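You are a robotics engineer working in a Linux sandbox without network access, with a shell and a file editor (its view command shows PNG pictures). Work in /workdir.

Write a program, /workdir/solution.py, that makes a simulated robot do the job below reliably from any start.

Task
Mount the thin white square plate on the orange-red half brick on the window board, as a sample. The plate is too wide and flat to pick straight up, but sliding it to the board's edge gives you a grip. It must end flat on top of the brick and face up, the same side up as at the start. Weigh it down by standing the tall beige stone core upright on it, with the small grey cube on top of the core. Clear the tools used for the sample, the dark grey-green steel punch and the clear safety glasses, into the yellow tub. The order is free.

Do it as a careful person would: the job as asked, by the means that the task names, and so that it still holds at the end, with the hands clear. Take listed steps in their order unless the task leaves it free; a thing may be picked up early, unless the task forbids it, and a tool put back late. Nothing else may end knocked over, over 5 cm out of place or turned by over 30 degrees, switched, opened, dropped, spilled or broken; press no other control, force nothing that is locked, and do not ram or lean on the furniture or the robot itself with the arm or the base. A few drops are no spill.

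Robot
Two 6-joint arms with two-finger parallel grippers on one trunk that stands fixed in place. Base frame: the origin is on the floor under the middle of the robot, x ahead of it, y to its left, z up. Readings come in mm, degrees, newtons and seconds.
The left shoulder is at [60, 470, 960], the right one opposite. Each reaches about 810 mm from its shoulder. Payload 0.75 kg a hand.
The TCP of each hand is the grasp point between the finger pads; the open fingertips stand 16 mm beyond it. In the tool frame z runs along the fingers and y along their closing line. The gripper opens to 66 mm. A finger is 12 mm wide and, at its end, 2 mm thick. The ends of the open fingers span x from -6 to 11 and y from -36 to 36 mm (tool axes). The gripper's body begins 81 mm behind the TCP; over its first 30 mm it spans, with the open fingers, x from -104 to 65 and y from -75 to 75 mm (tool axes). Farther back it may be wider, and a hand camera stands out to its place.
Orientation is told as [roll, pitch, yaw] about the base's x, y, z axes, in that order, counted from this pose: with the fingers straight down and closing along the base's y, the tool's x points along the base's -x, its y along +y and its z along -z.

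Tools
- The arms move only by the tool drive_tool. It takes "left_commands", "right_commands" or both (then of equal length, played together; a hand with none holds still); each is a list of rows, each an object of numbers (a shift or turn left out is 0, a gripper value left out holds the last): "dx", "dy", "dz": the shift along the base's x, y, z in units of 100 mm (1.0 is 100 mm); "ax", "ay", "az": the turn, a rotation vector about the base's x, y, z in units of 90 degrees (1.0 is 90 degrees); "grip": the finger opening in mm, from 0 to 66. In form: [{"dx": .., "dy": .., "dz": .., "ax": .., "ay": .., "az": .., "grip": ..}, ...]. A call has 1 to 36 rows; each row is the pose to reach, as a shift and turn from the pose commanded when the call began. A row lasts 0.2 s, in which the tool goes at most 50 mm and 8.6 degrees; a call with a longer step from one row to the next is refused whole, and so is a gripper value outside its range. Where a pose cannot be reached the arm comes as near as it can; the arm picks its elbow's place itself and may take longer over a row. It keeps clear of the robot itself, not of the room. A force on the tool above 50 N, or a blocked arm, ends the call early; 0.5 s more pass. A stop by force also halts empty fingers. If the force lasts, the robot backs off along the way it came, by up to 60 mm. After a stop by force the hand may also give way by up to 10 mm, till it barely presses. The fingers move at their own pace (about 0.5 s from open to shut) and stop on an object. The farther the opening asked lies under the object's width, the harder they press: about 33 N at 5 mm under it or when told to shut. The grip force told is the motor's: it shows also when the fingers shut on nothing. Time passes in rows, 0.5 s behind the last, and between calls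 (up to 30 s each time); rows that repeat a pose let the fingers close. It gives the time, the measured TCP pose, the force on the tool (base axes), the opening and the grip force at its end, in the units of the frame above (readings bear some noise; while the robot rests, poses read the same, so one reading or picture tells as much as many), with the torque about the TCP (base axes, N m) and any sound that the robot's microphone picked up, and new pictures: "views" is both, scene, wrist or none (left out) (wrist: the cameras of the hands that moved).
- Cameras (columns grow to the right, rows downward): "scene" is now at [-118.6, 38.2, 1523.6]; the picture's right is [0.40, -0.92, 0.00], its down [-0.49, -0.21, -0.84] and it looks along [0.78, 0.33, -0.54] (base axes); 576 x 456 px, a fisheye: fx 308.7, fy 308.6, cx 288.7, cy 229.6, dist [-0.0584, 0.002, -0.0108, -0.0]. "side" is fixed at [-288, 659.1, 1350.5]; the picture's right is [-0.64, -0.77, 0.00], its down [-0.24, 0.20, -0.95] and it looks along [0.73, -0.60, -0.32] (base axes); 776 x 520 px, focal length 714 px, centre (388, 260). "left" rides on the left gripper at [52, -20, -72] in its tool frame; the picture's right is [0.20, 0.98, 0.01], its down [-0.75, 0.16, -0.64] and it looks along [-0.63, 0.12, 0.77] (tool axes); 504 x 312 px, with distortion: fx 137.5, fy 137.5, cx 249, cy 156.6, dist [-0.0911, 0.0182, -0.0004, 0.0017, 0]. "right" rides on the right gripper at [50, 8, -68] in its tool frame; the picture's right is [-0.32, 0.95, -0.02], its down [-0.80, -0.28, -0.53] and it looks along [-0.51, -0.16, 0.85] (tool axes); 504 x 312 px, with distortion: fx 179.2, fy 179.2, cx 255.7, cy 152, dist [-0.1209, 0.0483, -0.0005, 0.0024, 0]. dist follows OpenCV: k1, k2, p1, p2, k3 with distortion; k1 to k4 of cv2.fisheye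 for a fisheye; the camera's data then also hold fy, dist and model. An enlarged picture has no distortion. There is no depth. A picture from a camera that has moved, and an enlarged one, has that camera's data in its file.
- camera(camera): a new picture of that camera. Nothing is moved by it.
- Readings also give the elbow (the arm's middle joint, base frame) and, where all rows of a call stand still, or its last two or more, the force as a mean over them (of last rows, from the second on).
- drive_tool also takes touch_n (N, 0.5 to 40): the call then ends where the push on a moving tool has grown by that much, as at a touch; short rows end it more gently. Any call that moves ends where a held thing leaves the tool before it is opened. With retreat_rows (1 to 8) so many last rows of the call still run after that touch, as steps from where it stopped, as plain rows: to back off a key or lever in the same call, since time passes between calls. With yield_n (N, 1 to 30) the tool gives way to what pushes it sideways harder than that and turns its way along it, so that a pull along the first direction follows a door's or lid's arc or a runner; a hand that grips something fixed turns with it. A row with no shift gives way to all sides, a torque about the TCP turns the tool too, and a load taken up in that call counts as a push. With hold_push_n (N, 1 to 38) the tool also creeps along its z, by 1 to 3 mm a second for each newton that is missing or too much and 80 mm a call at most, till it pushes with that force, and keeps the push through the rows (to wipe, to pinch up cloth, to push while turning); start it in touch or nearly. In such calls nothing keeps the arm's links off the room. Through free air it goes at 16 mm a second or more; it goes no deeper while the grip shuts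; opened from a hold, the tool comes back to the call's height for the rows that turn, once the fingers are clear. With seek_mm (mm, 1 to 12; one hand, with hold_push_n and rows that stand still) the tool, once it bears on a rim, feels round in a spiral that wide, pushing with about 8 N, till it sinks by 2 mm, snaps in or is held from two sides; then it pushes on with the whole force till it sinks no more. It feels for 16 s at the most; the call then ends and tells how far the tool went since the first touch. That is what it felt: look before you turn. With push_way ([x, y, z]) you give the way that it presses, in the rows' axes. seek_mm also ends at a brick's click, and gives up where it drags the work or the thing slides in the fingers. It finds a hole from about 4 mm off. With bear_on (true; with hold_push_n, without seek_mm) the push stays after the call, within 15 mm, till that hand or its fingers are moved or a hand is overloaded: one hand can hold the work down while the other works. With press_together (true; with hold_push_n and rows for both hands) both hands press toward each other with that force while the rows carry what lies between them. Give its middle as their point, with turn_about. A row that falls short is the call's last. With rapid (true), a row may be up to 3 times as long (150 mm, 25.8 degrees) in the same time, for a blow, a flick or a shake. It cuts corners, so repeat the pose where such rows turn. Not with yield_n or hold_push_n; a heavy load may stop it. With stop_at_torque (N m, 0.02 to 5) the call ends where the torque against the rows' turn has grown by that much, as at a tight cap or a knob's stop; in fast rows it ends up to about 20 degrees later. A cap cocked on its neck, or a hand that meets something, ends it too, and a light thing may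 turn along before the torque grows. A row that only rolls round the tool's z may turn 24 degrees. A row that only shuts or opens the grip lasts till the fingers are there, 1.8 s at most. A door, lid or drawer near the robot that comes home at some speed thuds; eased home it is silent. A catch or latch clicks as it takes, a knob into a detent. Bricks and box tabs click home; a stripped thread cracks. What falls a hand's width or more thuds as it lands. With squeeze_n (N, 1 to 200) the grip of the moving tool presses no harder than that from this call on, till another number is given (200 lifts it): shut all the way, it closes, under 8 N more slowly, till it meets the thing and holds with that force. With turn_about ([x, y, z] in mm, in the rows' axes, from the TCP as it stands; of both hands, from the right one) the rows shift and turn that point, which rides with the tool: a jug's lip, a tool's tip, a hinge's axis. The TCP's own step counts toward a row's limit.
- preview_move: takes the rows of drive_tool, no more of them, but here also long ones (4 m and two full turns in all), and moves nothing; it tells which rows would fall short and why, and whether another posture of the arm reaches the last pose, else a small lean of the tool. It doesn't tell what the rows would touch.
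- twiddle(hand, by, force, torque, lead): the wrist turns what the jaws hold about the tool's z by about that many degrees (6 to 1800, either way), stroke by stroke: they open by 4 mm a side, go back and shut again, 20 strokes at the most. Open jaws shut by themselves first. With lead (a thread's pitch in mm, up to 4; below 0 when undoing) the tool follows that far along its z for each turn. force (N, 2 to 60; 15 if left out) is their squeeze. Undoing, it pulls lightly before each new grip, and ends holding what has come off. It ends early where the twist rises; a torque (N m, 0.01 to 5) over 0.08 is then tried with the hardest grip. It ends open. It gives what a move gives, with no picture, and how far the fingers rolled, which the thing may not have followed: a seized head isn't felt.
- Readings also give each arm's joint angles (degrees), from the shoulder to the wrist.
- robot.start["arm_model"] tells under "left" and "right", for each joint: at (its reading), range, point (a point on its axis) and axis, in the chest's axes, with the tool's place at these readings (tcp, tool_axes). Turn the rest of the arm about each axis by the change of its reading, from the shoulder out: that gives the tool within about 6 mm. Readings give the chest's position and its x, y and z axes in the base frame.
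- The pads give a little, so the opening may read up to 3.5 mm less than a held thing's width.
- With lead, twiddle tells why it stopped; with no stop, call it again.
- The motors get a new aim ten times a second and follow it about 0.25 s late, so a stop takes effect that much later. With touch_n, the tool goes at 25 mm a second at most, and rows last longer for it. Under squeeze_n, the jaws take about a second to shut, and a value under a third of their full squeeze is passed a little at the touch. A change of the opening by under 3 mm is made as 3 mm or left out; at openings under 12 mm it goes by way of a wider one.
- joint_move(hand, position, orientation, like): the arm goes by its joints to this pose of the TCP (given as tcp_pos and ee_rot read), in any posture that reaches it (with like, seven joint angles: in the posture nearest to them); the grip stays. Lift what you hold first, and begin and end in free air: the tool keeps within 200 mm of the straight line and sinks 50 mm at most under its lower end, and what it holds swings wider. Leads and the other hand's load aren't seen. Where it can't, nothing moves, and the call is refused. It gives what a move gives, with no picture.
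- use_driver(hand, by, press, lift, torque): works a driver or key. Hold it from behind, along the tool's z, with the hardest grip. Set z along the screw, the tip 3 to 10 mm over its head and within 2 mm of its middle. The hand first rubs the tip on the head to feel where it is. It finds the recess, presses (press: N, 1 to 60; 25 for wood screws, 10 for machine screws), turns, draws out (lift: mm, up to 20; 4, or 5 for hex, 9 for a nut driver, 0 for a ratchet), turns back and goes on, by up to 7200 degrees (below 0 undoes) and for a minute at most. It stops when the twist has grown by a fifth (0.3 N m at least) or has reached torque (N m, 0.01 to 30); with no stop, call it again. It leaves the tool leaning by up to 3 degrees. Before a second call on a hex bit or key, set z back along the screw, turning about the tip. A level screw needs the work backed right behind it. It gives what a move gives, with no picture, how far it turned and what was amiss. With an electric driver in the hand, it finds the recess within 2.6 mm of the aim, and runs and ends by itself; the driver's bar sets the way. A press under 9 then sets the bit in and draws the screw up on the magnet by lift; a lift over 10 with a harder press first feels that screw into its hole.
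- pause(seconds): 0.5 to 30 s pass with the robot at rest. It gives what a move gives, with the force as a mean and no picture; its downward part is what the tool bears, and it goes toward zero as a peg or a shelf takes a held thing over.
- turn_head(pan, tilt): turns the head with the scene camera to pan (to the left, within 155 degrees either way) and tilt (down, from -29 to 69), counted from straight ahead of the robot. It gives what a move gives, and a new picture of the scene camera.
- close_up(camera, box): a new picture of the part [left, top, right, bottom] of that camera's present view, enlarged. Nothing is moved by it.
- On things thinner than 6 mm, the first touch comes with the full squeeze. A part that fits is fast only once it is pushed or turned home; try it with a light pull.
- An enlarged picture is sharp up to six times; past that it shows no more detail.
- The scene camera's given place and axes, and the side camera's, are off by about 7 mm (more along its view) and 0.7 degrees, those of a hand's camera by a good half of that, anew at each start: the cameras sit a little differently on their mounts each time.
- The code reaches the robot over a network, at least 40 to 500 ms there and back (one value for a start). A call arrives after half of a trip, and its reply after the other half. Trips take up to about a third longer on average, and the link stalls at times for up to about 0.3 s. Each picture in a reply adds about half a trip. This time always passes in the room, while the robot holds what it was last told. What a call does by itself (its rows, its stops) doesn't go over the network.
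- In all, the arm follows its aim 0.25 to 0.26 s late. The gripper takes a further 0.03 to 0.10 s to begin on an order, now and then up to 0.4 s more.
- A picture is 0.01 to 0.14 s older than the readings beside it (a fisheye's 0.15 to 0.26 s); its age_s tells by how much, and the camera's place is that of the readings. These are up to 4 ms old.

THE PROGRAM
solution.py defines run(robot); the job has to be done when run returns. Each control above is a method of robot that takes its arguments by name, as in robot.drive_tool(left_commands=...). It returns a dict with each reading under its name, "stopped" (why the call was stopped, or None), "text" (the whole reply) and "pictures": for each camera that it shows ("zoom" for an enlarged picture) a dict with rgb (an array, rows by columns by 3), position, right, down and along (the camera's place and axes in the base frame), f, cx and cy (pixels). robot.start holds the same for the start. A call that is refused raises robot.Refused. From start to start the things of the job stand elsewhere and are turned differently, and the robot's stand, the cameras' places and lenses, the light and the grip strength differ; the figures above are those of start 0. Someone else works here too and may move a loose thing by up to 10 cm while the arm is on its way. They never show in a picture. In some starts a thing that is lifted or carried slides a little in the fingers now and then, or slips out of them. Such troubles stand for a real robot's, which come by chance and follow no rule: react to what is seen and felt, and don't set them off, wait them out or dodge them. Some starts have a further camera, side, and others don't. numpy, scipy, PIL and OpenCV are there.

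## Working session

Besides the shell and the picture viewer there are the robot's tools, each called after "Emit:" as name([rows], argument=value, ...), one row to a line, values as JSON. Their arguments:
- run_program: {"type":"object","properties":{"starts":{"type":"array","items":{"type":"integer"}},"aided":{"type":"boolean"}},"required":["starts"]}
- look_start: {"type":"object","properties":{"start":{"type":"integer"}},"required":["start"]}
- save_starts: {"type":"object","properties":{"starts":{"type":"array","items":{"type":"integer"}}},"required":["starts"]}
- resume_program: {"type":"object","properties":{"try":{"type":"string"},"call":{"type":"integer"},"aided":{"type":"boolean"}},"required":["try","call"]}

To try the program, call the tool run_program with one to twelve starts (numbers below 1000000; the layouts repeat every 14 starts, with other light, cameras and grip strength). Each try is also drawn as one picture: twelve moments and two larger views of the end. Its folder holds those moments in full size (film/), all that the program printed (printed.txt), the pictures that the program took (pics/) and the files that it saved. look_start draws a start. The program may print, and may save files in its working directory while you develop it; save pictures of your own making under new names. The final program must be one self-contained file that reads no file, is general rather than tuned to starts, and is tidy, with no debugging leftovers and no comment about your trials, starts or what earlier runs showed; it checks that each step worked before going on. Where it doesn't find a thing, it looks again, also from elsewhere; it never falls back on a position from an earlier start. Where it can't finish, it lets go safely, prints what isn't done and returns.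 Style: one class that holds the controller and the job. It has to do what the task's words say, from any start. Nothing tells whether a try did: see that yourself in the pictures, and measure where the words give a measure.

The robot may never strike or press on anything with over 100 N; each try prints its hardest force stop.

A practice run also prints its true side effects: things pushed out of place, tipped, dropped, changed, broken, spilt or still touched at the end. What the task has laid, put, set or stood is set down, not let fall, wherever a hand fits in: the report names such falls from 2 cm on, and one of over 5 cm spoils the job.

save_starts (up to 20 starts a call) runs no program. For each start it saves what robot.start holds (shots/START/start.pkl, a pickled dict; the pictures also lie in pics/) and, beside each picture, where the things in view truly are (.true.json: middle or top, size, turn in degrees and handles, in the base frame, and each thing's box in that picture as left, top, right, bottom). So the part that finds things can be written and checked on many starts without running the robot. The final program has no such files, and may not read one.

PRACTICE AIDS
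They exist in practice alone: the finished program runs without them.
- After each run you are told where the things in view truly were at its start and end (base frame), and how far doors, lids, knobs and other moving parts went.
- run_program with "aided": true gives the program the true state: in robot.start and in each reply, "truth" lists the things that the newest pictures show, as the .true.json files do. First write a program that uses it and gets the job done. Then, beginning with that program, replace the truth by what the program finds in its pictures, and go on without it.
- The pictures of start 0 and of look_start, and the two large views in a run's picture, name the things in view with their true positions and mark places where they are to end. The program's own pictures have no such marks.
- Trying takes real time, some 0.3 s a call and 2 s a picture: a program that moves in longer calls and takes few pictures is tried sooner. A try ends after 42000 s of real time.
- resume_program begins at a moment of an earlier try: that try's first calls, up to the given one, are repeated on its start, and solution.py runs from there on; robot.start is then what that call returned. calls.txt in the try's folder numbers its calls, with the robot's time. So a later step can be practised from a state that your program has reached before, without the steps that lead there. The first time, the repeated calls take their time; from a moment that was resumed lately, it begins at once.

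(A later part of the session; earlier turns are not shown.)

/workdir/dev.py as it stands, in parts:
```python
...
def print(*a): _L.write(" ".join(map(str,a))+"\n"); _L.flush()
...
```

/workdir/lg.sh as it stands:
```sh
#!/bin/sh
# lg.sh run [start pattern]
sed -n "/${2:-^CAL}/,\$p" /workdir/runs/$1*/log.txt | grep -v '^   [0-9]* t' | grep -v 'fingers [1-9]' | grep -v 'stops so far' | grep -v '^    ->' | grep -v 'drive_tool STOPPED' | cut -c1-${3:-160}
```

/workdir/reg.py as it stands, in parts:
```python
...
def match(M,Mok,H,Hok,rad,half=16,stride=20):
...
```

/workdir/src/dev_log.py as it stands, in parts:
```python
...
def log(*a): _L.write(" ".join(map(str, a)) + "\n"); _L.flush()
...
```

```bash
cd /workdir; sed -n '/^PICK core right/,/^SURVEY 385/p' runs/022_start27/log.txt | cut -c1-200; ./lg.sh 022_start23 '^CAL' 170 | grep -v '^ look\|^ last\|FEEL' | head -120
```

```text
PICK core right b20 l50
   346 fingers 66 -> 66.0 force 0.1
   347 t1066 r to [-180.2  -19.3  300.3] err [-0.9  0.4  0.3] rot 0.4 q [ 52 -35 100   0 105   0] F [ -2  -7 -10] w 66.0
   348 t1070 r to [ 75.3 249.4 222.6] err [ 0.3 -0.3 -0.4] rot 0.3 q [ 64  15  78 -41  55  58] F [ -7 -15  -4] w 66.0
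   349 t1071 r to [184.6 236.8 152.6] err [-0.5  1.1 -0.2] rot 0.4 q [ 52  29  70 -37  42  51] F [-13 -16  -3] w 66.0
 look cor[229 248  72]e[ 5  2 -1] s:0.37 r:0.58
    -> cor[229 248  72]e[ 5  2 -1]
   354 t1080 r* to [194.3 239.  144.9] err [ 0.1  0.4 -0. ] rot 0.2 q [ 52  31  68 -37  42  50] F [-14 -16  -2] w 66.0
   355 t1081 r* to [204.7 241.5 135.9] err [ 0.2 -0.1 -0.5] rot 0.3 q [ 51  33  66 -36  41  50] F [-14 -17  -2] w 66.0
   356 t1083 r* to [221.1 245.4 121.7] err [-0.8  0.4  0.3] rot 0.3 q [ 50  37  62 -36  41  48] F [-15 -17  -2] w 66.0
   357 t1084 r* to [230.1 247.5 114. ] err [ 0.3 -0.8  0.2] rot 0.2 q [ 49  39  60 -35  41  47] F [-17 -17  -2] w 66.0
 last core s:0.37 r:0.57
   360 fingers 0 -> 54.4 force 27.3
   361 t1091 r* to [230.1 247.5 154. ] err [ 1.   1.1 -9.4] rot 0.8 q [ 50  40  52 -33  49  45] F [-19 -25 -13] w 54.4
PUT core plate
!! SETBACK in put the core can't be set down as it is held
   362 fingers 0 -> 54.4 force 28.1
PUT core plate
!! SETBACK in put the core can't be set down as it is held
   363 fingers 0 -> 54.4 force 27.6
PUT core plate
!! SETBACK in put the core can't be set down as it is held
   364 fingers 0 -> 54.4 force 27.7
PUT core board
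  ~ truth 365 plate moved [-8. -1.  0.] tilt 0
  ~ truth 365 brick moved [-7.  0.  0.] tilt 0
   365 t1098 r to [180.4 253.2 284. ] err [  4.9   6.8 -23.7] rot 1.7 q [ 55  41  27 -30  73  36] F [ -7 -10 -18] w 54.4
   366 t1102 r to [ 70.5 390.2 144.2] err [ -0.5   0.5 -10.2] rot 0.8 q [ 70  40  54 -39  52  54] F [3 5 1] w 54.4
 refit cor[ 70 390  93]e[6 3 1] moved [-0.8 -0.   0. ] [0.  0.3 0. ] s:0.36 r:0.49 tilt 1
 FEEL b30 l50 [ 69.8 389.9 113.6]
   371 t1110 r* to [ 69.8 389.9 131.6] err [ 0.4  0.7 -4.9] rot 0.6 q [ 70  40  56 -40  50  57] F [1 5 1] w 54.4
   372 t1111 r* to [ 69.8 389.9 120.6] err [-0.6  0.4 -4. ] rot 0.6 q [ 70  40  58 -41  48  58] F [2 8 0] w 54.4
   373 t1112 r* to [ 69.8 389.9 117. ] err [-0.5  0.4 -1.7] rot 0.6 q [ 70  40  58 -41  48  58] F [3 8 0] w 54.4
   374 t1114 r* to [ 69.8 389.9 113.3] err [-0.1  0.6  1.3] rot 0.3 q [ 70  40  58 -42  48  59] F [ 3 11  2] w 54.4
   375 t1115 r* to [ 69.8 389.9 109.7] err [0.2 1.  4.9] rot 0.2 q [ 70  40  58 -42  47  59] F [3 9 3] w 54.4
   376 t1116 r* to [ 69.8 389.9 106.1] err [0.9 1.6 8.2] rot 0.5 q [ 70  40  59 -43  47  59] F [ 3 10  4] w 54.4
  felt at [0.9 1.6 0.7]
   377 fingers 66 -> 66.0 force 0.2
   378 t1121 r* to [ 27.5 371.2 144.4] err [ 1.5 -0.9  7.8] rot 0.5 q [ 73  30  68 -44  50  63] F [ 8 23  1] w 66.0
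   379 t1124 r to [-21.8 349.5 189.1] err [ 1.9 -0.6  2.8] rot 0.5 q [ 78  21  75 -45  55  65] F [ 6 22  2] w 66.0
   380 t1128 r to [-164.8  -36.3  300.2] err [ 0.   0.8 -0.6] rot 0.3 q [ 45 -35 100   0 105  72] F [ 5  7 10] w 66.0
   381 t1131 r to [-208.4 -159.3  281.1] err [-0.4  0.7 -0.2] rot 0.2 q [  2 -44 108   0 117  72] F [7 2 9] w 66.0
SURVEY 385 cpu389 tub[139 676  65]e[ 2  1 -1]0.55 bri[139 219  31]e[ 4  2 -1]0.41 pla[113 225  66]e[ 4  1 -1]0.67 cor[ 65 390  72]e[ 0  1 -1]0.61 cub[185 505  20]e[ 2  1 -1]0.52
CAL 54 [ 405.4 -282.   868.3] ['left', 'right'] {'left': array([ 0. , -0.5,  0.1, -0.6,  0.5, -0.7]), 'right': array([ 0.7, -0.1, -0.1, -1.7, -0.8, -3.8])}
SURVEY 57 cpu54 tub[137 702  65]e[-1  0 -1]0.69 bri[ 46 208  31]e[2 2 0]0.64 pla[ 62 337   4]e[-2  1  0]0.66 cor[181 277  72]e[-2  2  0]0.57 pun[102 520  10]e[-1  2  0]0.
ADVANCE punch cpu54
PICK punch left b-93 l15
   71 fingers 0 -> 23.7 force 24.8
PUT punch board
 refit pun[128 396  34]e[ 0  2 -2] moved [2.7 0.  1.1] [ 0.  -0.6  0. ] s:0.32 l:0.33 tilt 1
  felt at [ 1.9 -1.7  2.8]
SURVEY 94 cpu84 tub[137 702  65]e[-1  0 -1]0.69 bri[ 46 208  31]e[2 2 0]0.63 pla[ 62 337   4]e[-2  1  0]0.67 cor[181 277  72]e[-2  2  0]0.57 pun[131 389  10]e[-1  3  0]0.
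ADVANCE punch cpu84
PICK punch left b-21 l35
  ~ truth 96 cube moved [26. 76.  0.] tilt 0
  HAS MOVED cub[205 527  20]e[-4  0  0]
!! SETBACK in take_hold something has been moved
SURVEY 105 cpu103 tub[137 702  65]e[-1  0 -1]0.69 bri[ 46 208  31]e[2 2 0]0.63 pla[ 62 337   4]e[-2  1  0]0.67 cor[181 277  72]e[-2  2  0]0.57 pun[129 390  10]e[-3  3  0]
ADVANCE punch cpu104
PICK punch left b-21 l35
  ~ truth 120 punch moved [1. 2. 0.] tilt 0
   120 fingers 0 -> 23.4 force 25.3
PUT punch tub
 refit pun[146 706 225]e[-1 -1  3] moved [-2.1  0.  -1.8] [ 0.  2. -0.] s:0.31 l:0.28 tilt 51
  felt at [1.3 1.1 0.9]
SURVEY 147 cpu135 tub[138 702  65]e[ 0  0 -1]0.64 bri[ 45 207  31]e[2 2 0]0.64 pla[ 62 337   4]e[-2  1  0]0.66 cor[181 277  72]e[-2  2  0]0.58 gla[ 42 532  19]e[-1  2  0]
ADVANCE glasses cpu135
PICK glasses left b100 l30
   160 fingers 0 -> 36.3 force 13.9
PUT glasses tub
 refit gla[156 670 238]e[-3 -1  5] moved [-3.2 -0.  -3.5] [-0.  -0.9  0. ] s:0.35 l:0.35 tilt 92
 refit gla[147 664 243]e[-5 -3  4] moved [ 1.6  0.  -1.9] [ 0.  -1.3 -0. ] s:0.33 l:0.34 tilt 96
  felt at [ 0.6 -0.4 -9.9]
  ~ truth 200 tub moved [ 1. -6.  0.] tilt 0
  ~ truth 200 punch moved [ 0. -9. -1.] tilt 46
SURVEY 206 cpu178 tub[140 697  65]e[ 1  3 -1]0.63 bri[ 46 208  31]e[2 2 0]0.64 pla[ 62 337   4]e[-2  1  0]0.66 cor[181 277  72]e[-2  2  0]0.57 cub[209 527  20]e[0 1 0]0.5
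ADVANCE plate cpu178
DRAG [-34.5  -4.9 -42.3  -6.8]
  felt at [ 0.6 -1.6  0.4]
  ~ truth 224 plate moved [ 1. -2.  0.] tilt 0
  ~ truth 225 plate moved [-43.  -8.   0.] tilt 0
SURVEY 231 cpu216 tub[140 697  65]e[ 1  3 -1]0.63 bri[ 45 208  31]e[2 2 0]0.63 pla[ 22 331   4]e[0 1 0]0.63 cor[181 277  72]e[-2  2  0]0.57 cub[209 527  20]e[0 1 0]0.52
ADVANCE plate cpu216
PICK plate left b-24 l76
  ~ truth 246 plate moved [ 5. -2. 10.] tilt 9
   246 fingers 0 -> 8.7 force 25.6
PUT plate brick
 refit pla[ 32 214  97]e[ 2  2 -1] moved [-0.6  0.   2.4] [-0.   0.2  0. ] s:0.62 l:0.46 tilt 1
  felt at [ 0.2  0.4 -1. ]
SURVEY 272 cpu259 tub[139 697  65]e[ 1  3 -1]0.63 bri[ 46 208  31]e[3 2 0]0.42 pla[ 32 214  66]e[1 2 0]0.62 cor[181 277  72]e[-2  2  0]0.57 cub[209 527  20]e[-1  1  0]0.5
ADVANCE core cpu259
DRAG [15.1 -4.5]
  felt at [1.6 0.4 0.1]
  ~ truth 290 plate moved [13. -3.  0.] tilt 0
SURVEY 298 cpu288 tub[139 697  65]e[ 1  3 -1]0.63 bri[ 47 208  31]e[3 2 0]0.40 pla[ 46 210  66]e[1 1 0]0.66 cor[181 277  72]e[-2  2  0]0.57 cub[209 527  20]e[0 1 0]0.53
ADVANCE core cpu288
PICK core left b-20 l60
   315 fingers 0 -> 54.6 force 24.8
PUT core plate
 refit cor[ 44 209 159]e[ 0  1 -3] moved [ 2.4 -0.  -0.8] [-0.   0.6  0. ] s:0.36 l:0.50 tilt 1
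 refit cor[ 48 208 162]e[ 1  2 -2] moved [-0.3  0.   0.3] [-0.   0.1  0. ] s:0.35 l:0.50 tilt 1
  # 328 stopped in row 3 (left hand): the force on the tool passed its limit at 50 N (the readings are from after the stop); the commanded pose is now the measured one
!! SETBACK in feel the left arm was stopped: stopped in row 3 (left hand): the force on the tool passed its limit at 50 N (the readings are from after the stop); the comm
   329 fingers 0 -> 54.6 force 25.0
PUT core plate
 refit cor[ 48 203 194]e[ 1  2 -4] moved [ 0.3  0.  -0. ] [ 0.  -0.2 -0. ] s:0.35 l:0.47 tilt 3
 refit cor[ 53 205 195]e[ 0  1 -2] moved [-0. -0. -0.] [-0. -0.  0.] s:0.35 l:0.47 tilt 3
 refit cor[ 51 205 193]e[ 0  1 -3] moved [ 0.8 -0.  -0.3] [-0.  -0.3  0. ] s:0.35 l:0.46 tilt 3
  # 345 stopped in row 2 (left hand): the force on the tool passed its limit at 50 N (the readings are from after the stop); the commanded pose is now the measured one
!! SETBACK in put the left arm was stopped: stopped in row 2 (left hand): the force on the tool passed its limit at 50 N (the readings are from after the stop); the comma
   346 fingers 0 -> 54.6 force 25.7
PUT core plate
  # 347 stopped in row 4 (left hand): the force on the tool passed its limit at 50 N (the readings are from after the stop); the commanded pose is now the measured one
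!! SETBACK in put the left arm was stopped: stopped in row 4 (left hand): the force on the tool passed its limit at 50 N (the readings are from after the stop); the comma
   348 fingers 0 -> 54.6 force 24.8
PUT core board
 refit cor[102 396 112]e[ 1  0 -1] moved [4.4 0.  2.9] [-0.  -0.9  0. ] s:0.36 l:0.46 tilt 3
  felt at [ 0.7  1.7 -1.2]
SURVEY 371 cpu350 tub[139 697  65]e[ 1  3 -1]0.63 bri[ 47 207  31]e[3 2 0]0.42 pla[ 46 210  66]e[1 1 0]0.58 cor[103 394  72]e[-2  1  0]0.55 cub[209 527  20]e[0 1 0]0.54
ADVANCE core cpu350
PICK core left b-10 l80
   388 fingers 0 -> 53.4 force 24.7
PUT core plate
 refit cor[ 42 215 149]e[ 1  2 -2] moved [ 1.9  0.  -1.9] [ 0.  -1.5  0. ] s:0.37 l:0.48 tilt 1
 refit cor[ 55 216 162]e[ 1  2 -1] moved [-0.3  0.  -0.3] [-0.   0.4 -0. ] s:0.35 l:0.45 tilt 0
 refit cor[ 52 214 163]e[ 1  1 -1] moved [-0.  0.  0.] [ 0.  -0.4 -0. ] s:0.36 l:0.46 tilt 0
  felt at [-0.1 -0.4 -0.8]
  ~ truth 419 core moved [-6. -3.  0.] tilt 0
SURVEY 425 cpu397 tub[139 697  65]e[ 1  3 -1]0.63 bri[ 47 207  31]e[3 2 0]0.42 pla[ 46 210  66]e[1 1 0]0.48 cor[ 38 206 144]e[-2  2  0]0.51 cub[209 527  20]e[0 1 0]0.53
ADVANCE cube cpu397
PICK cube left b15 l50
   442 fingers 0 -> 39.3 force 24.8
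PUT cube core
 refit cub[ 37 206 264]e[2 0 0] moved [ 0.5  0.  -0.5] [ 0. -5. -0.] s:0.35 l:0.50 tilt 3
!! SETBACK in put the cube can't be set down as it is held
   450 fingers 0 -> 39.3 force 24.7
PUT cube core
!! SETBACK in put the cube can't be set down as it is held
   451 fingers 0 -> 39.3 force 24.5
PUT cube core
!! SETBACK in put the cube can't be set down as it is held
   452 fingers 0 -> 39.3 force 24.8
PUT cube board
 refit cub[104 395  50]e[1 2 1] moved [ 0.3  0.  -1.1] [ 0.  -1.3 -0. ] s:0.35 l:0.49 tilt 3
  felt at [ 2.4 -2.5  2.3]
SURVEY 475 cpu433 tub[139 697  65]e[ 1  3 -1]0.63 bri[ 46 207  31]e[3 2 0]0.42 pla[ 46 210  66]e[1 1 0]0.47 cor[ 38 206 144]e[-2  2  0]0.51 cub[103 387  20]e[1 1 0]0.44
ADVANCE cube cpu433
PICK cube left b26 l50
   491 fingers 0 -> 39.6 force 25.4
PUT cube core
 refit cub[ 44 205 265]e[ 3 -1 -1] moved [0.3 0.  1.3] [0.  2.2 0. ] s:0.35 l:0.51 tilt 0
  felt at [-1.1  1.5  0.5]
SURVEY 513 cpu467 tub[139 697  65]e[ 1  3 -1]0.63 bri[ 46 207  31]e[3 2 0]0.42 pla[ 46 210  66]e[1 1 0]0.47 cor[ 37 206 144]e[-2  1  0]0.49 cub[ 33 210 236]e[-1  1 -1]0.4
END 513 1167.7 467.169373686
```

```bash
cd /workdir && sed -n '/^PICK core left b-20/,/^SURVEY 425/p' runs/022_start23/log.txt | grep -v 'stops so far\|    ->\|^ look' | cut -c1-135
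```

```text
PICK core left b-20 l60
   299 fingers 66 -> 66.0 force 0.1
   300 t763 l to [134.5 300.  172.5] err [ 0.1  0.4 -0.6] rot 0.2 q [ 53  24  78 -56  35  69] F [-12  16  -1] w 66.0
   301 t765 l to [134.5 300.  142.5] err [-0.4 -1.6 -0.4] rot 0.3 q [ 53  26  81 -61  33  75] F [ 2 -4  7] w 66.0
   306 t773 l* to [149.1 294.6 136.5] err [2.1 1.1 2. ] rot 0.4 q [ 52  29  78 -60  32  74] F [-14  16  -1] w 66.0
   307 t774 l* to [149.1 294.6 136.5] err [2.9 0.8 2.8] rot 0.7 q [ 52  29  77 -61  32  74] F [-6  7  3] w 66.0
   308 t775 l* to [149.1 294.6 136.5] err [2.6 0.  3.8] rot 1.1 q [ 52  29  77 -61  32  75] F [ 3 -4  6] w 66.0
   309 t776 l* to [160.  289.2 129.5] err [-2.9  1.2 -3.5] rot 0.5 q [ 52  31  76 -62  32  75] F [-14  16  -1] w 66.0
   310 t778 l* to [160.  289.2 129.5] err [-1.2 -0.2 -1.4] rot 0.4 q [ 52  31  76 -61  32  74] F [-14  17   0] w 66.0
   311 t779 l* to [177.  280.8 118.5] err [-1.6 -0.  -0.6] rot 0.4 q [ 51  35  71 -59  31  71] F [-15  17   0] w 66.0
   312 t781 l* to [186.4 276.2 112.5] err [-0.2 -0.1 -0.3] rot 0.4 q [ 50  38  67 -57  31  69] F [-14  17   1] w 66.0
 last core s:0.35 l:0.56
   315 fingers 0 -> 54.6 force 24.8
   316 t787 l* to [186.4 276.2 152.5] err [-1.4 -4.  -6.5] rot 0.2 q [ 51  38  60 -52  40  65] F [-15  24  -8] w 54.6
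PUT core plate
   317 t789 l to [113.4 240.9 214.6] err [ 0.7 -2.7 -3.5] rot 0.2 q [ 61  38  47 -50  57  62] F [-16  32 -15] w 54.6
   318 t791 l to [ 47.  208.7 213.8] err [ -0.3  -1.5 -12.7] rot 1.2 q [ 68  38  48 -52  60  65] F [  9 -19  -6] w 54.6
 refit cor[ 44 209 159]e[ 0  1 -3] moved [ 2.4 -0.  -0.8] [-0.   0.6  0. ] s:0.36 l:0.50 tilt 1
   323 t799 l to [ 48.3 208.2 215.5] err [  1.3  -1.7 -11.9] rot 1.0 q [ 68  39  48 -53  60  66] F [ 16 -41  -2] w 54.6
 refit cor[ 48 208 162]e[ 1  2 -2] moved [-0.3  0.   0.3] [-0.   0.1  0. ] s:0.35 l:0.50 tilt 1
 FEEL b-16 l61 [ 47.9 208.4 185.4]
  # 328 stopped in row 3 (left hand): the force on the tool passed its limit at 50 N (the readings are from after the stop); the comman
!! SETBACK in feel the left arm was stopped: stopped in row 3 (left hand): the force on the tool passed its limit at 50 N (the readings
   329 fingers 0 -> 54.6 force 25.0
PUT core plate
   330 t811 l to [ 46.1 207.3 215.4] err [ 3.2 -2.6 20.6] rot 2.3 q [ 68  39  44 -53  61  65] F [  4  -8 -16] w 54.6
 refit cor[ 48 203 194]e[ 1  2 -4] moved [ 0.3  0.  -0. ] [ 0.  -0.2 -0. ] s:0.35 l:0.47 tilt 3
   335 t819 l to [ 48.1 208.3 215.7] err [ 5.4 -1.2 22. ] rot 2.7 q [ 68  38  43 -53  61  65] F [ 14 -35  -4] w 54.6
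 refit cor[ 53 205 195]e[ 0  1 -2] moved [-0. -0. -0.] [-0. -0.  0.] s:0.35 l:0.47 tilt 3
   340 t827 l to [ 48.1 208.3 215.7] err [ 4.5 -1.7 19.9] rot 2.6 q [ 68  38  44 -53  61  65] F [ 19 -46   1] w 54.6
 refit cor[ 51 205 193]e[ 0  1 -3] moved [ 0.8 -0.  -0.3] [-0.  -0.3  0. ] s:0.35 l:0.46 tilt 3
  # 345 stopped in row 2 (left hand): the force on the tool passed its limit at 50 N (the readings are from after the stop); the comman
!! SETBACK in put the left arm was stopped: stopped in row 2 (left hand): the force on the tool passed its limit at 50 N (the readings 
   346 fingers 0 -> 54.6 force 25.7
PUT core plate
  # 347 stopped in row 4 (left hand): the force on the tool passed its limit at 50 N (the readings are from after the stop); the comman
!! SETBACK in put the left arm was stopped: stopped in row 4 (left hand): the force on the tool passed its limit at 50 N (the readings 
   348 fingers 0 -> 54.6 force 24.8
PUT core board
   349 t843 l to [ 75.9 299.4 210.9] err [ 1.  -1.1  9.8] rot 1.9 q [ 66  39  46 -61  84  82] F [  6 -13  -1] w 54.6
   350 t846 l to [102.2 391.7 175.2] err [ 1.   0.9 16. ] rot 2.0 q [ 60  38  52 -62  98  96] F [ 21 -35  -5] w 54.6
   351 t847 l to [102.2 391.7 145.2] err [-0.5  5.3 15.2] rot 2.0 q [ 60  38  58 -61  96 102] F [-2  3 -3] w 54.6
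 refit cor[102 396 112]e[ 1  0 -1] moved [4.4 0.  2.9] [-0.  -0.9  0. ] s:0.36 l:0.46 tilt 3
 FEEL b40 l60 [102.6 391.9 120.4]
   356 t855 l* to [102.6 391.9 138.4] err [-0.8  2.5  7.7] rot 1.0 q [ 60  39  59 -59  94 102] F [ 2 -4  0] w 54.6
   357 t856 l* to [102.6 391.9 138.4] err [-0.2  1.1  1.6] rot 1.1 q [ 60  39  59 -59  94 103] F [-2  1 -2] w 54.6
   358 t858 l* to [102.6 391.9 127.4] err [0.1 0.8 0.8] rot 1.1 q [ 60  40  60 -59  93 105] F [ 2 -4  0] w 54.6
   359 t859 l* to [102.6 391.9 124.7] err [0.6 0.4 0.3] rot 1.2 q [ 60  40  60 -59  93 105] F [ 1 -3  0] w 54.6
   360 t860 l* to [102.6 391.9 121.9] err [0.  1.  0.5] rot 1.2 q [ 60  40  61 -59  93 105] F [ 3 -5 -1] w 54.6
   361 t861 l* to [102.6 391.9 119.1] err [0.  1.  1.3] rot 1.2 q [ 60  41  61 -59  93 106] F [ 2 -4  0] w 54.6
   362 t862 l* to [102.6 391.9 116.4] err [0.2 1.3 3. ] rot 1.2 q [ 60  41  61 -59  93 106] F [ 3 -7  2] w 54.6
   363 t863 l* to [102.6 391.9 113.6] err [0.7 1.7 5.6] rot 1.5 q [ 60  40  61 -60  92 106] F [ 4 -9  4] w 54.6
  felt at [ 0.7  1.7 -1.2]
   364 fingers 66 -> 65.7 force 0.1
   365 t868 l* to [ 59.5 363.2 144. ] err [ 0.5 -0.6  7.1] rot 2.3 q [ 65  42  52 -60 101 103] F [-11  27  -4] w 65.7
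   366 t870 l to [ 59.5 363.2 174. ] err [ 0.3  2.  26.4] rot 3.3 q [ 65  40  46 -62 104  97] F [ 0  4 -9] w 65.7
   367 t875 l to [-161.9  774.3  281.7] err [ 2.5  1.7 23.2] rot 3.7 q [  1 -44 102  -1 119  73] F [ 7 -3 11] w 65.7
SURVEY 371 cpu350 tub[139 697  65]e[ 1  3 -1]0.63 bri[ 47 207  31]e[3 2 0]0.42 pla[ 46 210  66]e[1 1 0]0.58 cor[103 394  72]e[-2  1  0]
ADVANCE core cpu350
PICK core left b-10 l80
   372 fingers 66 -> 65.7 force 0.0
   373 t903 l to [ 44.8 410.6 188.6] err [ -1.3   6.4 -14.2] rot 2.0 q [  64    5  119 -101   54  124] F [ 0 -1  7] w 65.7
   374 t905 l to [ 44.8 410.6 118.6] err [-0.3  1.9 -8.8] rot 1.8 q [  64   14  122 -110   57  139] F [ 3 -2  7] w 65.7
   379 t912 l* to [ 62.1 407.7 116.5] err [ 3.1 12.2 -9.6] rot 1.9 q [  60   15  121 -112   56  139] F [-9 11  3] w 65.7
   380 t913 l* to [ 62.1 407.7 116.5] err [ 3.5  4.7 -3.1] rot 2.0 q [  61   15  119 -110   56  137] F [-6 13  2] w 65.7
   381 t914 l* to [ 62.1 407.7 116.5] err [ 0.8  1.2 -2.1] rot 2.1 q [  61   15  119 -109   56  136] F [-5 12  2] w 65.7
   382 t916 l* to [ 75.4 403.8 114.1] err [-3.3  0.3  1.7] rot 1.9 q [  60   16  117 -110   55  135] F [-8 12  3] w 65.7
   383 t917 l* to [ 75.4 403.8 114.1] err [ 0.1  0.2 -0.2] rot 1.9 q [  60   17  117 -111   55  136] F [-9 11  3] w 65.7
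   384 t919 l* to [ 96.2 397.7 110.2] err [-1.8  0.4  0.4] rot 1.9 q [  58   19  114 -112   53  136] F [-10  11   2] w 65.7
   385 t920 l* to [107.5 394.4 108.2] err [1.  1.  0.2] rot 1.9 q [  56   20  112 -113   52  136] F [-10  12   3] w 65.7
 last core s:0.37 l:0.50
   388 fingers 0 -> 53.4 force 24.7
   389 t926 l* to [107.5 394.4 148.2] err [ -0.7   7.2 -29.6] rot 5.3 q [  56   18  111 -106   50  128] F [  0  -1 -19] w 53.4
PUT core plate
   390 t929 l to [ 76.6 301.3 208.8] err [ -3.    8.3 -30.3] rot 4.1 q [ 62  19  95 -94  44 110] F [-9 18 -7] w 53.4
   391 t931 l to [ 45.7 208.2 209.5] err [ -1.2   3.7 -23. ] rot 3.1 q [ 68  30  75 -87  42  97] F [-8 20 -6] w 53.4
 refit cor[ 42 215 149]e[ 1  2 -2] moved [ 1.9  0.  -1.9] [ 0.  -1.5  0. ] s:0.37 l:0.48 tilt 1
   396 t939 l to [ 48.4 206.5 210.9] err [  8.6   8.3 -12.2] rot 1.9 q [ 66  31  73 -85  41  94] F [-11  23  -8] w 53.4
 refit cor[ 55 216 162]e[ 1  2 -1] moved [-0.3  0.  -0.3] [-0.   0.4 -0. ] s:0.35 l:0.45 tilt 0
   401 t947 l to [ 48.4 206.5 210.6] err [  6.2   5.6 -11. ] rot 1.5 q [ 67  31  73 -85  41  95] F [ 1 -3 -1] w 53.4
 refit cor[ 52 214 163]e[ 1  1 -1] moved [-0.  0.  0.] [ 0.  -0.4 -0. ] s:0.36 l:0.46 tilt 0
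 FEEL b-25 l77 [ 48.6 206.4 180.6]
   406 t954 l* to [ 48.6 206.4 198.6] err [ 5.3  5.4 -3.3] rot 0.9 q [ 67  31  74 -87  41  97] F [-1 -4  1] w 53.4
   407 t956 l* to [ 48.6 206.4 198.6] err [ 2.   3.5 -8.7] rot 1.2 q [ 67  31  74 -87  41  96] F [-9 24 -8] w 53.4
   408 t957 l* to [ 48.6 206.4 198.6] err [-0.   1.3 -4.3] rot 1.4 q [ 67  31  73 -85  42  95] F [ -8  23 -10] w 53.4
   409 t958 l* to [ 48.6 206.4 187.6] err [ 1.1 -0.6  4.8] rot 1.1 q [ 67  32  72 -86  42  96] F [-3  8 -3] w 53.4
   410 t959 l* to [ 48.6 206.4 187.6] err [ 1.3 -1.   4.9] rot 1.0 q [ 67  32  72 -87  42  96] F [ 0  1 -2] w 53.4
   411 t960 l* to [ 48.6 206.4 187.6] err [ 0.8 -0.   1.3] rot 1.0 q [ 67  32  73 -87  42  97] F [ 2 -3  0] w 53.4
   412 t961 l* to [ 48.6 206.4 183.9] err [-0.1 -0.5  1. ] rot 0.8 q [ 67  32  74 -88  42  99] F [ 2 -1  0] w 53.4
   413 t962 l* to [ 48.6 206.4 180.3] err [ 0.  -0.5 -0.1] rot 0.9 q [ 67  32  74 -89  42 100] F [ 2 -3  0] w 53.4
   414 t963 l* to [ 48.6 206.4 176.7] err [-0.1 -0.4  3.2] rot 0.7 q [ 67  32  74 -90  42 101] F [ 4 -7  3] w 53.1
   415 t964 l* to [ 48.6 206.4 173.1] err [-0.1 -0.4  6.7] rot 0.6 q [ 67  32  75 -91  42 102] F [ 5 -8  2] w 53.1
  felt at [-0.1 -0.4 -0.8]
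 last plate s:0.38 l:0.35
   418 fingers 66 -> 66.0 force 0.1
  ~ truth 419 core moved [-6. -3.  0.] tilt 0
   419 t972 l* to [ -1.5 236.7 186.1] err [ -8.5  -9.9 -10.6] rot 1.2 q [ 73  26  86 -93  47 106] F [  8 -21  -2] w 66.0
   420 t974 l to [-51.2 242.2 216.1] err [ -1.8  -3.2 -13.4] rot 1.4 q [ 79  21  89 -88  51 103] F [  5 -17  -3] w 66.0
   421 t981 l to [-161.9  774.3  281.7] err [ 0.8 -0.6  2.8] rot 1.5 q [ -1 -46 108   0 116  69] F [ 8 -2 10] w 66.0
SURVEY 425 cpu397 tub[139 697  65]e[ 1  3 -1]0.63 bri[ 47 207  31]e[3 2 0]0.42 pla[ 46 210  66]e[1 1 0]0.48 cor[ 38 206 144]e[-2  2  0]
```

```bash
cd /workdir
cat > t30.py <<'E'
import re,glob,numpy as np
rows=[]
for f in sorted(glob.glob('runs/0[12][2789]_*/log.txt')):
    load=None; name=None
    for l in open(f):
        if l.startswith('PICK'): name=l.split()[1]
        m=re.match(r'\s+\d+ fingers (\d+) -> ([\d.]+)',l)
        if m: load = name if m[1]=='0' and float(m[2])>3 else None
        m=re.match(r'\s+(\d+) t\d+ (\w)\*? to .* q \[(.*?)\] F \[(.*?)\]',l)
        if m:
            q=np.array(m[3].split(),float);F=np.array(m[4].split(),float)
            rows.append((f[5:16],int(m[1]),load,q[1],q[2],np.linalg.norm(F)))
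for load in (None,'cube','glasses','plate','punch','core'):
    print(load, end=': ')
    for lo,hi in ((0,30),(30,35),(35,40),(40,45),(45,50),(50,55),(55,60),(60,70),(70,180)):
        v=[r[5] for r in rows if r[2]==load and lo<=r[4]<hi]
        print(f'{lo}:{len(v)}/{max(v,default=0):.0f}',end='  ')
    print()
print([(r[0],r[1],r[2],int(r[3]),int(r[4]),int(r[5])) for r in rows if r[4]<40])
E
python t30.py; grep -h 'stopped in\|left the tool\|#' runs/022*/log.txt | cut -c1-260 | sort | uniq -c | sort -rn | head -20
```

```text
None: 0:24/37  30:43/37  35:45/39  40:34/36  45:24/35  50:52/34  55:75/31  60:307/29  70:1736/27  
cube: 0:1/38  30:2/37  35:6/37  40:19/38  45:22/37  50:31/35  55:22/33  60:16/30  70:39/28  
glasses: 0:0/0  30:0/0  35:0/0  40:0/0  45:2/22  50:2/28  55:3/30  60:12/23  70:381/22  
plate: 0:0/0  30:0/0  35:0/0  40:0/0  45:0/0  50:0/0  55:0/0  60:0/0  70:168/21  
punch: 0:0/0  30:0/0  35:0/0  40:0/0  45:2/12  50:3/27  55:3/13  60:28/29  70:196/25  
core: 0:4/42  30:5/41  35:2/41  40:7/50  45:6/44  50:14/41  55:22/34  60:42/32  70:109/30  
[('012_start14', 19, None, 40, 28, 6), ('012_start14', 44, None, 36, 34, 19), ('012_start14', 49, None, 43, 34, 36), ('012_start16', 21, None, 31, 33, 29), ('012_start16', 38, None, 37, 35, 25), ('012_start16', 45, None, 33, 36, 20), ('012_start16', 59, None, 44, 37, 15), ('012_start16', 60, None, 57, 27, 27), ('012_start16', 63, None, 58, 30, 5), ('012_start16', 64, None, 57, 30, 21), ('012_start16', 65, None, 58, 30, 20), ('012_start16', 66, None, 58, 30, 31), ('012_start16', 67, None, 57, 33, 36), ('012_start16', 68, None, 57, 32, 31), ('012_start16', 81, None, 50, 36, 10), ('012_start16', 84, None, 53, 37, 16), ('012_start16', 85, None, 53, 37, 23), ('012_start16', 86, None, 53, 37, 35), ('012_start16', 87, None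, 53, 37, 7), ('012_start16', 89, None, 53, 39, 29), ('012_start16', 90, None, 53, 39, 22), ('012_start19', 16, None, 39, 28, 32), ('012_start19', 44, None, 44, 33, 28), ('012_start19', 171, None, 42, 38, 4), ('012_start19', 178, None, 44, 28, 17), ('017_start14', 19, None, 38, 38, 32), ('017_start14', 44, None, 36, 34, 35), ('017_start14', 49, None, 42, 36, 35), ('017_start14', 233, None, 45, 32, 35), ('017_start14', 255, None, 45, 31, 35), ('017_start14', 277, None, 44, 32, 35), ('017_start14', 299, None, 44, 32, 9), ('017_start14', 321, None, 45, 31, 34), ('017_start14', 343, None, 44, 33, 13), ('017_start16', 15, None, 33, 31, 25), ('017_start16', 37, None, 37, 35, 31), ('017_start16', 44, None, 34, 36, 29), ('017_start16', 302, 'cube', 36, 30, 32), ('017_start16', 303, 'cube', 35, 37, 32), ('017_start16', 308, 'cube', 36, 36, 21), ('018_start14', 19, None, 38, 38, 33), ('018_start14', 44, None, 36, 34, 35), ('018_start14', 49, None, 42, 35, 33), ('018_start15', 15, None, 43, 27, 8), ('018_start15', 26, None, 45, 29, 34), ('018_start15', 44, None, 35, 28, 18), ('018_start15', 57, None, 50, 36, 27), ('018_start15', 62, None, 49, 39, 38), ('018_start15', 63, None, 49, 39, 32), ('018_start15', 64, None, 49, 39, 34), ('018_start17', 19, None, 39, 28, 32), ('018_start17', 35, None, 39, 27, 31), ('018_start18', 40, None, 33, 37, 31), ('018_start18', 56, None, 49, 35, 26), ('018_start18', 69, None, 49, 35, 28), ('018_start19', 16, None, 39, 28, 31), ('018_start19', 43, None, 44, 32, 23), ('018_start20', 27, None, 43, 38, 29), ('018_start20', 37, None, 36, 28, 26), ('018_start20', 50, None, 42, 34, 31), ('019_start14', 19, None, 38, 38, 29), ('019_start14', 44, None, 36, 34, 35), ('019_start14', 49, None, 42, 35, 16), ('019_start15', 15, None, 43, 26, 30), ('019_start15', 26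, None, 45, 30, 28), ('019_start15', 44, None, 35, 27, 28), ('019_start15', 57, None, 52, 32, 33), ('019_start15', 62, None, 49, 38, 38), ('019_start15', 63, None, 49, 39, 35), ('019_start15', 250, 'core', 39, 35, 40), ('019_start15', 251, 'core', 46, 31, 38), ('019_start15', 260, 'core', 48, 28, 41), ('019_start15', 261, 'core', 48, 28, 13), ('019_start15', 262, 'core', 48, 30, 9), ('019_start15', 265, None, 39, 30, 37), ('019_start15', 428, 'cube', 34, 34, 37), ('019_start15', 429, 'cube', 40, 29, 38), ('019_start17', 19, None, 39, 27, 10), ('019_start17', 35, None, 39, 27, 25), ('019_start17', 90, None, 43, 31, 26), ('019_start18', 40, None, 33, 37, 32), ('019_start18', 56, None, 50, 33, 26), ('019_start18', 290, 'core', 36, 37, 37), ('019_start18', 291, 'core', 45, 32, 41), ('019_start18', 300, 'core', 47, 29, 41), ('019_start18', 301, 'core', 47, 31, 21), ('019_start18', 302, 'core', 47, 30, 32), ('019_start18', 305, None, 39, 30, 36), ('019_start19', 16, None, 39, 29, 31), ('019_start19', 43, None, 44, 32, 25), ('019_start19', 300, 'cube', 35, 36, 35), ('019_start20', 27, None, 43, 39, 29), ('019_start20', 37, None, 36, 28, 29), ('019_start20', 50, None, 42, 34, 31), ('019_start20', 424, None, 44, 38, 27), ('019_start20', 433, None, 40, 30, 31), ('019_start20', 434, None, 45, 27, 29), ('022_start14', 19, None, 39, 29, 28), ('022_start14', 44, None, 37, 33, 35), ('022_start14', 49, None, 43, 34, 36), ('022_start17', 13, None, 39, 28, 32), ('022_start17', 35, None, 39, 28, 31), ('022_start17', 281, None, 43, 31, 18), ('022_start18', 40, None, 33, 37, 31), ('022_start18', 56, None, 49, 34, 27), ('022_start18', 72, None, 49, 37, 30), ('022_start20', 27, None, 43, 38, 29), ('022_start20', 37, None, 36, 29, 25), ('022_start20', 50, None, 43, 33, 11), ('022_start20', 248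, None, 43, 39, 27), ('022_start20', 257, None, 40, 30, 29), ('022_start20', 258, None, 44, 28, 6), ('022_start21', 15, None, 35, 32, 32), ('022_start21', 42, None, 34, 32, 31), ('022_start23', 15, None, 35, 34, 35), ('022_start23', 35, None, 36, 34, 6), ('022_start23', 37, None, 31, 39, 28), ('022_start23', 40, None, 46, 28, 36), ('022_start23', 49, None, 40, 38, 33), ('022_start23', 494, 'cube', 33, 39, 37), ('022_start24', 46, None, 34, 36, 33), ('022_start24', 311, 'cube', 37, 38, 34), ('022_start27', 41, None, 34, 34, 34), ('022_start27', 45, None, 44, 31, 33), ('022_start27', 244, None, 48, 37, 32), ('022_start27', 255, None, 39, 38, 18), ('022_start27', 287, None, 48, 36, 31), ('022_start27', 298, None, 39, 38, 20), ('022_start27', 330, None, 48, 37, 14), ('022_start27', 341, None, 39, 39, 33), ('022_start27', 365, 'core', 41, 27, 21), ('022_start27', 440, 'cube', 33, 39, 34)]
      1 !! SETBACK in put the left arm was stopped: stopped in row 6 (left hand): the held thing left the tool; the commanded pose is now the measured one
      1 !! SETBACK in put the left arm was stopped: stopped in row 4 (left hand): the force on the tool passed its limit at 50 N (the readings are from after the stop); the commanded pose is now the measured one
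      1 !! SETBACK in put the left arm was stopped: stopped in row 2 (left hand): the force on the tool passed its limit at 50 N (the readings are from after the stop); the commanded pose is now the measured one
      1 !! SETBACK in feel the left arm was stopped: stopped in row 3 (left hand): the force on the tool passed its limit at 50 N (the readings are from after the stop); the commanded pose is now the measured one
      1 !! SETBACK in advance the left arm was stopped: stopped in row 7 (left hand): the held thing left the tool; the commanded pose is now the measured one
      1   # 72 stopped in row 6 (left hand): the held thing left the tool; the commanded pose is now the measured one
      1   # 70 stopped in row 7 (left hand): the held thing left the tool; the commanded pose is now the measured one
      1   # 347 stopped in row 4 (left hand): the force on the tool passed its limit at 50 N (the readings are from after the stop); the commanded pose is now the measured one
      1   # 345 stopped in row 2 (left hand): the force on the tool passed its limit at 50 N (the readings are from after the stop); the commanded pose is now the measured one
      1   # 328 stopped in row 3 (left hand): the force on the tool passed its limit at 50 N (the readings are from after the stop); the commanded pose is now the measured one
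```

```bash
cd /workdir && for r in 022_start14 022_start21; do echo == $r; grep -B12 -A12 '^  # ' runs/$r/log.txt | grep -v 'stops so far\|    ->\|^ look' | cut -c1-175 | head -40; done
```

```text
== 022_start14
   58 fingers 40 -> 39.9 force 0.1
   59 t187 l to [ 99.1 455.8  74.5] err [-1.4  0.7  0.8] rot 0.2 q [ 46  36  64 -15 100 143] F [-14  15  -1] w 39.9
   64 t196 l* to [ 97.8 460.9  63.7] err [ 0.  -0.1 -0.5] rot 0.4 q [ 46  36  66 -15  98 143] F [ 16 -17   0] w 39.9
   65 t197 l* to [ 97.9 466.8  51. ] err [-0.8  0.2  0.1] rot 0.2 q [ 45  35  70 -15  95 143] F [ 16 -17   0] w 39.9
   66 t199 l* to [ 97.9 476.1  31. ] err [-0.2  0.2  1.1] rot 0.2 q [ 45  35  74 -15  91 144] F [ 16 -16  -1] w 39.9
   67 t200 l* to [ 97.9 481.2  20.2] err [-0.2 -0.4  1.1] rot 0.2 q [ 45  35  76 -15  89 144] F [ 13 -14  -1] w 39.9
 last punch s:0.34 l:0.23
   70 fingers 0 -> 23.4 force 33.5
   71 t208 l* to [ 97.9 481.2  60.2] err [ 0.9  0.5 -3.1] rot 0.4 q [ 44  33  73 -15  94 142] F [  0   0 -12] w 23.4
PUT punch tub
  # 72 stopped in row 6 (left hand): the held thing left the tool; the commanded pose is now the measured one
!! SETBACK in put the left arm was stopped: stopped in row 6 (left hand): the held thing left the tool; the commanded pose is now the measured one
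   73 fingers 0 -> 0.0 force 25.9
   74 t215 l to [-116.6  774.7  289.1] err [ 1.  -0.8  8.6] rot 1.3 q [ -2 -44 106   1 117  69] F [ 7 -2  8] w 0.0
SURVEY 78 cpu86 tub[163 693  65]e[ 2 -2  0]0.61 bri[ 50 232  31]e[ 1 -1  0]0.62 pla[191 328   4]e[-1 -3  0]0.71 cor[217 207  72]e[-1 -2  0]0.58 pun[ 72 503  10]e[2 0 0]0.39 gl
ADVANCE punch cpu86
SLIDE punch [30.6 21. ]
PICK punch left b107 l15
   79 fingers 40 -> 39.9 force 0.0
   80 t245 l to [ 65.4 540.   76.6] err [-0.2  0.2 -0.5] rot 0.4 q [ 39  15  95  -8  82 -32] F [-12  10  -3] w 39.9
   85 t253 l* to [ 66.1 543.4  65. ] err [-5.9 -0.2 -1.4] rot 1.1 q [ 39  15  98  -8  80 -32] F [ 2 -3  6] w 39.9
== 022_start21
PICK punch left b91 l30
   56 fingers 40 -> 40.0 force 0.1
   57 t189 l to [106.2 455.4  72.1] err [ 1.2 -0.5  1.7] rot 1.1 q [ 45  32  71 -20  99 138] F [-14  16  -2] w 40.0
   62 t199 l* to [105.  462.5  61.7] err [-1.2 -3.2  4.5] rot 1.0 q [ 45  31  74 -20  96 137] F [ 17 -18   1] w 40.0
   63 t200 l* to [105.  462.5  61.7] err [ 0.1 -0.3  2. ] rot 1.0 q [ 45  31  75 -20  96 137] F [ 16 -18   0] w 40.0
   64 t202 l* to [104.7 469.5  49.6] err [-0.6 -0.1  0.3] rot 1.0 q [ 44  31  78 -20  92 138] F [ 16 -17  -1] w 40.0
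   65 t203 l* to [104.2 480.5  30.5] err [ 0.3  0.2 -0.2] rot 1.0 q [ 43  31  82 -21  88 138] F [ 16 -15  -2] w 40.0
   66 t205 l* to [104.  486.5  20.1] err [ 0.4 -0.5  0.1] rot 1.3 q [ 43  31  84 -21  86 139] F [ 8 -9  2] w 40.0
 last punch s:0.34 l:0.31
   69 fingers 0 -> 23.2 force 33.2
  # 70 stopped in row 7 (left hand): the held thing left the tool; the commanded pose is now the measured one
!! SETBACK in advance the left arm was stopped: stopped in row 7 (left hand): the held thing left the tool; the commanded pose is now the measured one
   71 fingers 0 -> 0.0 force 25.5
   72 t217 l to [-153.   701.8  278.8] err [0.4 0.8 8.7] rot 0.9 q [ -1 -43 106   1 118  69] F [ 7 -2  9] w 0.0
SURVEY 76 cpu90 tub[157 686  65]e[-2  2 -2]0.56 bri[ 44 209  31]e[ 1  2 -2]0.68 pla[179 341   4]e[ 0  3 -2]0.54 cor[184 251  72]e[ 2  4 -1]0.53 pun[106 506  10]e[-2  3 -1]0.41
ADVANCE punch cpu90
PICK punch left b92 l30
   77 fingers 40 -> 40.0 force 0.2
   78 t244 l to [109.5 458.3  72.1] err [-0.7  0.9  1.8] rot 0.7 q [ 44  32  71 -20  99 138] F [-14  16  -1] w 40.0
   83 t254 l* to [108.3 463.8  61.7] err [-6.5 -3.  -2.4] rot 0.9 q [ 45  32  74 -20  97 138] F [ 17 -17   0] w 40.0
   84 t255 l* to [108.3 463.8  61.7] err [-3.5  0.7 -1.8] rot 1.2 q [ 45  32  74 -20  97 137] F [ 2 -4 -4] w 40.0
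```

```bash
cd /workdir && ls runs/022_start21 | head -30; ls runs/022_start21/film; grep -h 'refit pun' runs/01[789]*/log.txt runs/022*/log.txt | cut -c1-110; grep -h -A1 'last punch' runs/01[789]*/log.txt runs/022*/log.txt | grep fingers | awk '{print $5}' | tr '\n' ' '
```

```text
calls.txt
d055_survey.jpg
d055_survey.pkl
d061_re_punch.jpg
d061_re_punch.pkl
d068_last_punch.jpg
d068_last_punch.pkl
d076_survey.jpg
d076_survey.pkl
d082_re_punch.jpg
d082_re_punch.pkl
d091_last_punch.jpg
d091_last_punch.pkl
d100_held.jpg
d100_held.pkl
d100_re_tub.jpg
d100_re_tub.pkl
d116_last_tub.jpg
d116_last_tub.pkl
d123_survey.jpg
d123_survey.pkl
d129_re_glasses.jpg
d129_re_glasses.pkl
d136_last_glasses.jpg
d136_last_glasses.pkl
d146_held.jpg
d146_held.pkl
d146_re_tub.jpg
d146_re_tub.pkl
d175_last_tub.jpg
00_0s.png
01_21s.png
02_48s.png
03_79s.png
04_108s.png
05_164s.png
06_254s.png
07_339s.png
08_425s.png
09_576s.png
10_711s.png
11_863s.png
 refit pun[171 686 222]e[2 0 1] moved [ 0.8 -0.  -1. ] [-0.   0.9  0. ] s:0.38 l:0.27 tilt 57
 refit pun[177 695 219]e[ 5 -1  1] moved [-0.5  0.  -1.9] [ 0.   0.8 -0. ] s:0.31 l:0.27 tilt 54
 refit pun[183 712 232]e[ 2 -2  1] moved [-0.6 -0.  -1.1] [-0.   1.1 -0. ] s:0.37 l:0.30 tilt 65
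 refit pun[170 629 223]e[ 7 -8 -2] moved [-1.6  0.   3.2] [-0.   0.2  0. ] s:0.44 l:0.38 tilt 61
 refit pun[167 659 242]e[-2 -1 -1] moved [0.5 0.  0.5] [ 0.   0.1 -0. ] s:0.49 l:0.39 tilt 51
 refit pun[193 678 233]e[ 1 -5  0] moved [-0.5 -0.  -3.5] [-0.   1.5 -0. ] s:0.37 l:0.33 tilt 65
 refit pun[166 687 219]e[2 0 0] moved [-0.5 -0.  -0.6] [-0.   1.2  0. ] s:0.38 l:0.29 tilt 107
 refit pun[137 722 225]e[-8  1  3] moved [ 0.   0.  -1.9] [ 0.   0.6 -0. ] s:0.37 l:0.30 tilt 48
 refit pun[175 668 226]e[-2 -3  3] moved [ 0.3 -0.  -2.9] [ 0.   0.5 -0. ] s:0.30 l:0.30 tilt 51
 refit pun[186 692 220]e[ 4 -2  1] moved [ 0.8  0.  -0.4] [-0.   0.6 -0. ] s:0.36 l:0.30 tilt 54
 refit pun[160 680 212]e[-2  4 -3] moved [-1.1 -0.   0.3] [0.  0.3 0. ] s:0.43 l:0.32 tilt 53
 refit pun[128 396  34]e[ 0  2 -2] moved [2.7 0.  1.1] [ 0.  -0.6  0. ] s:0.32 l:0.33 tilt 1
 refit pun[146 706 225]e[-1 -1  3] moved [-2.1  0.  -1.8] [ 0.  2. -0.] s:0.31 l:0.28 tilt 51
 refit pun[172 683 223]e[-5  0  2] moved [-2.4  0.   0. ] [-0.  -0.8  0. ] s:0.35 l:0.38 tilt 49
 refit pun[142 686 227]e[2 2 2] moved [ 3.8 -0.  -2.7] [ 0.   1.6 -0. ] s:0.38 l:0.33 tilt 54
23.4 23.5 23.2 23.2 23.4 20.4 23.4 23.4 23.2 23.2 23.2 23.2 23.4 23.7 23.3 23.4 
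```

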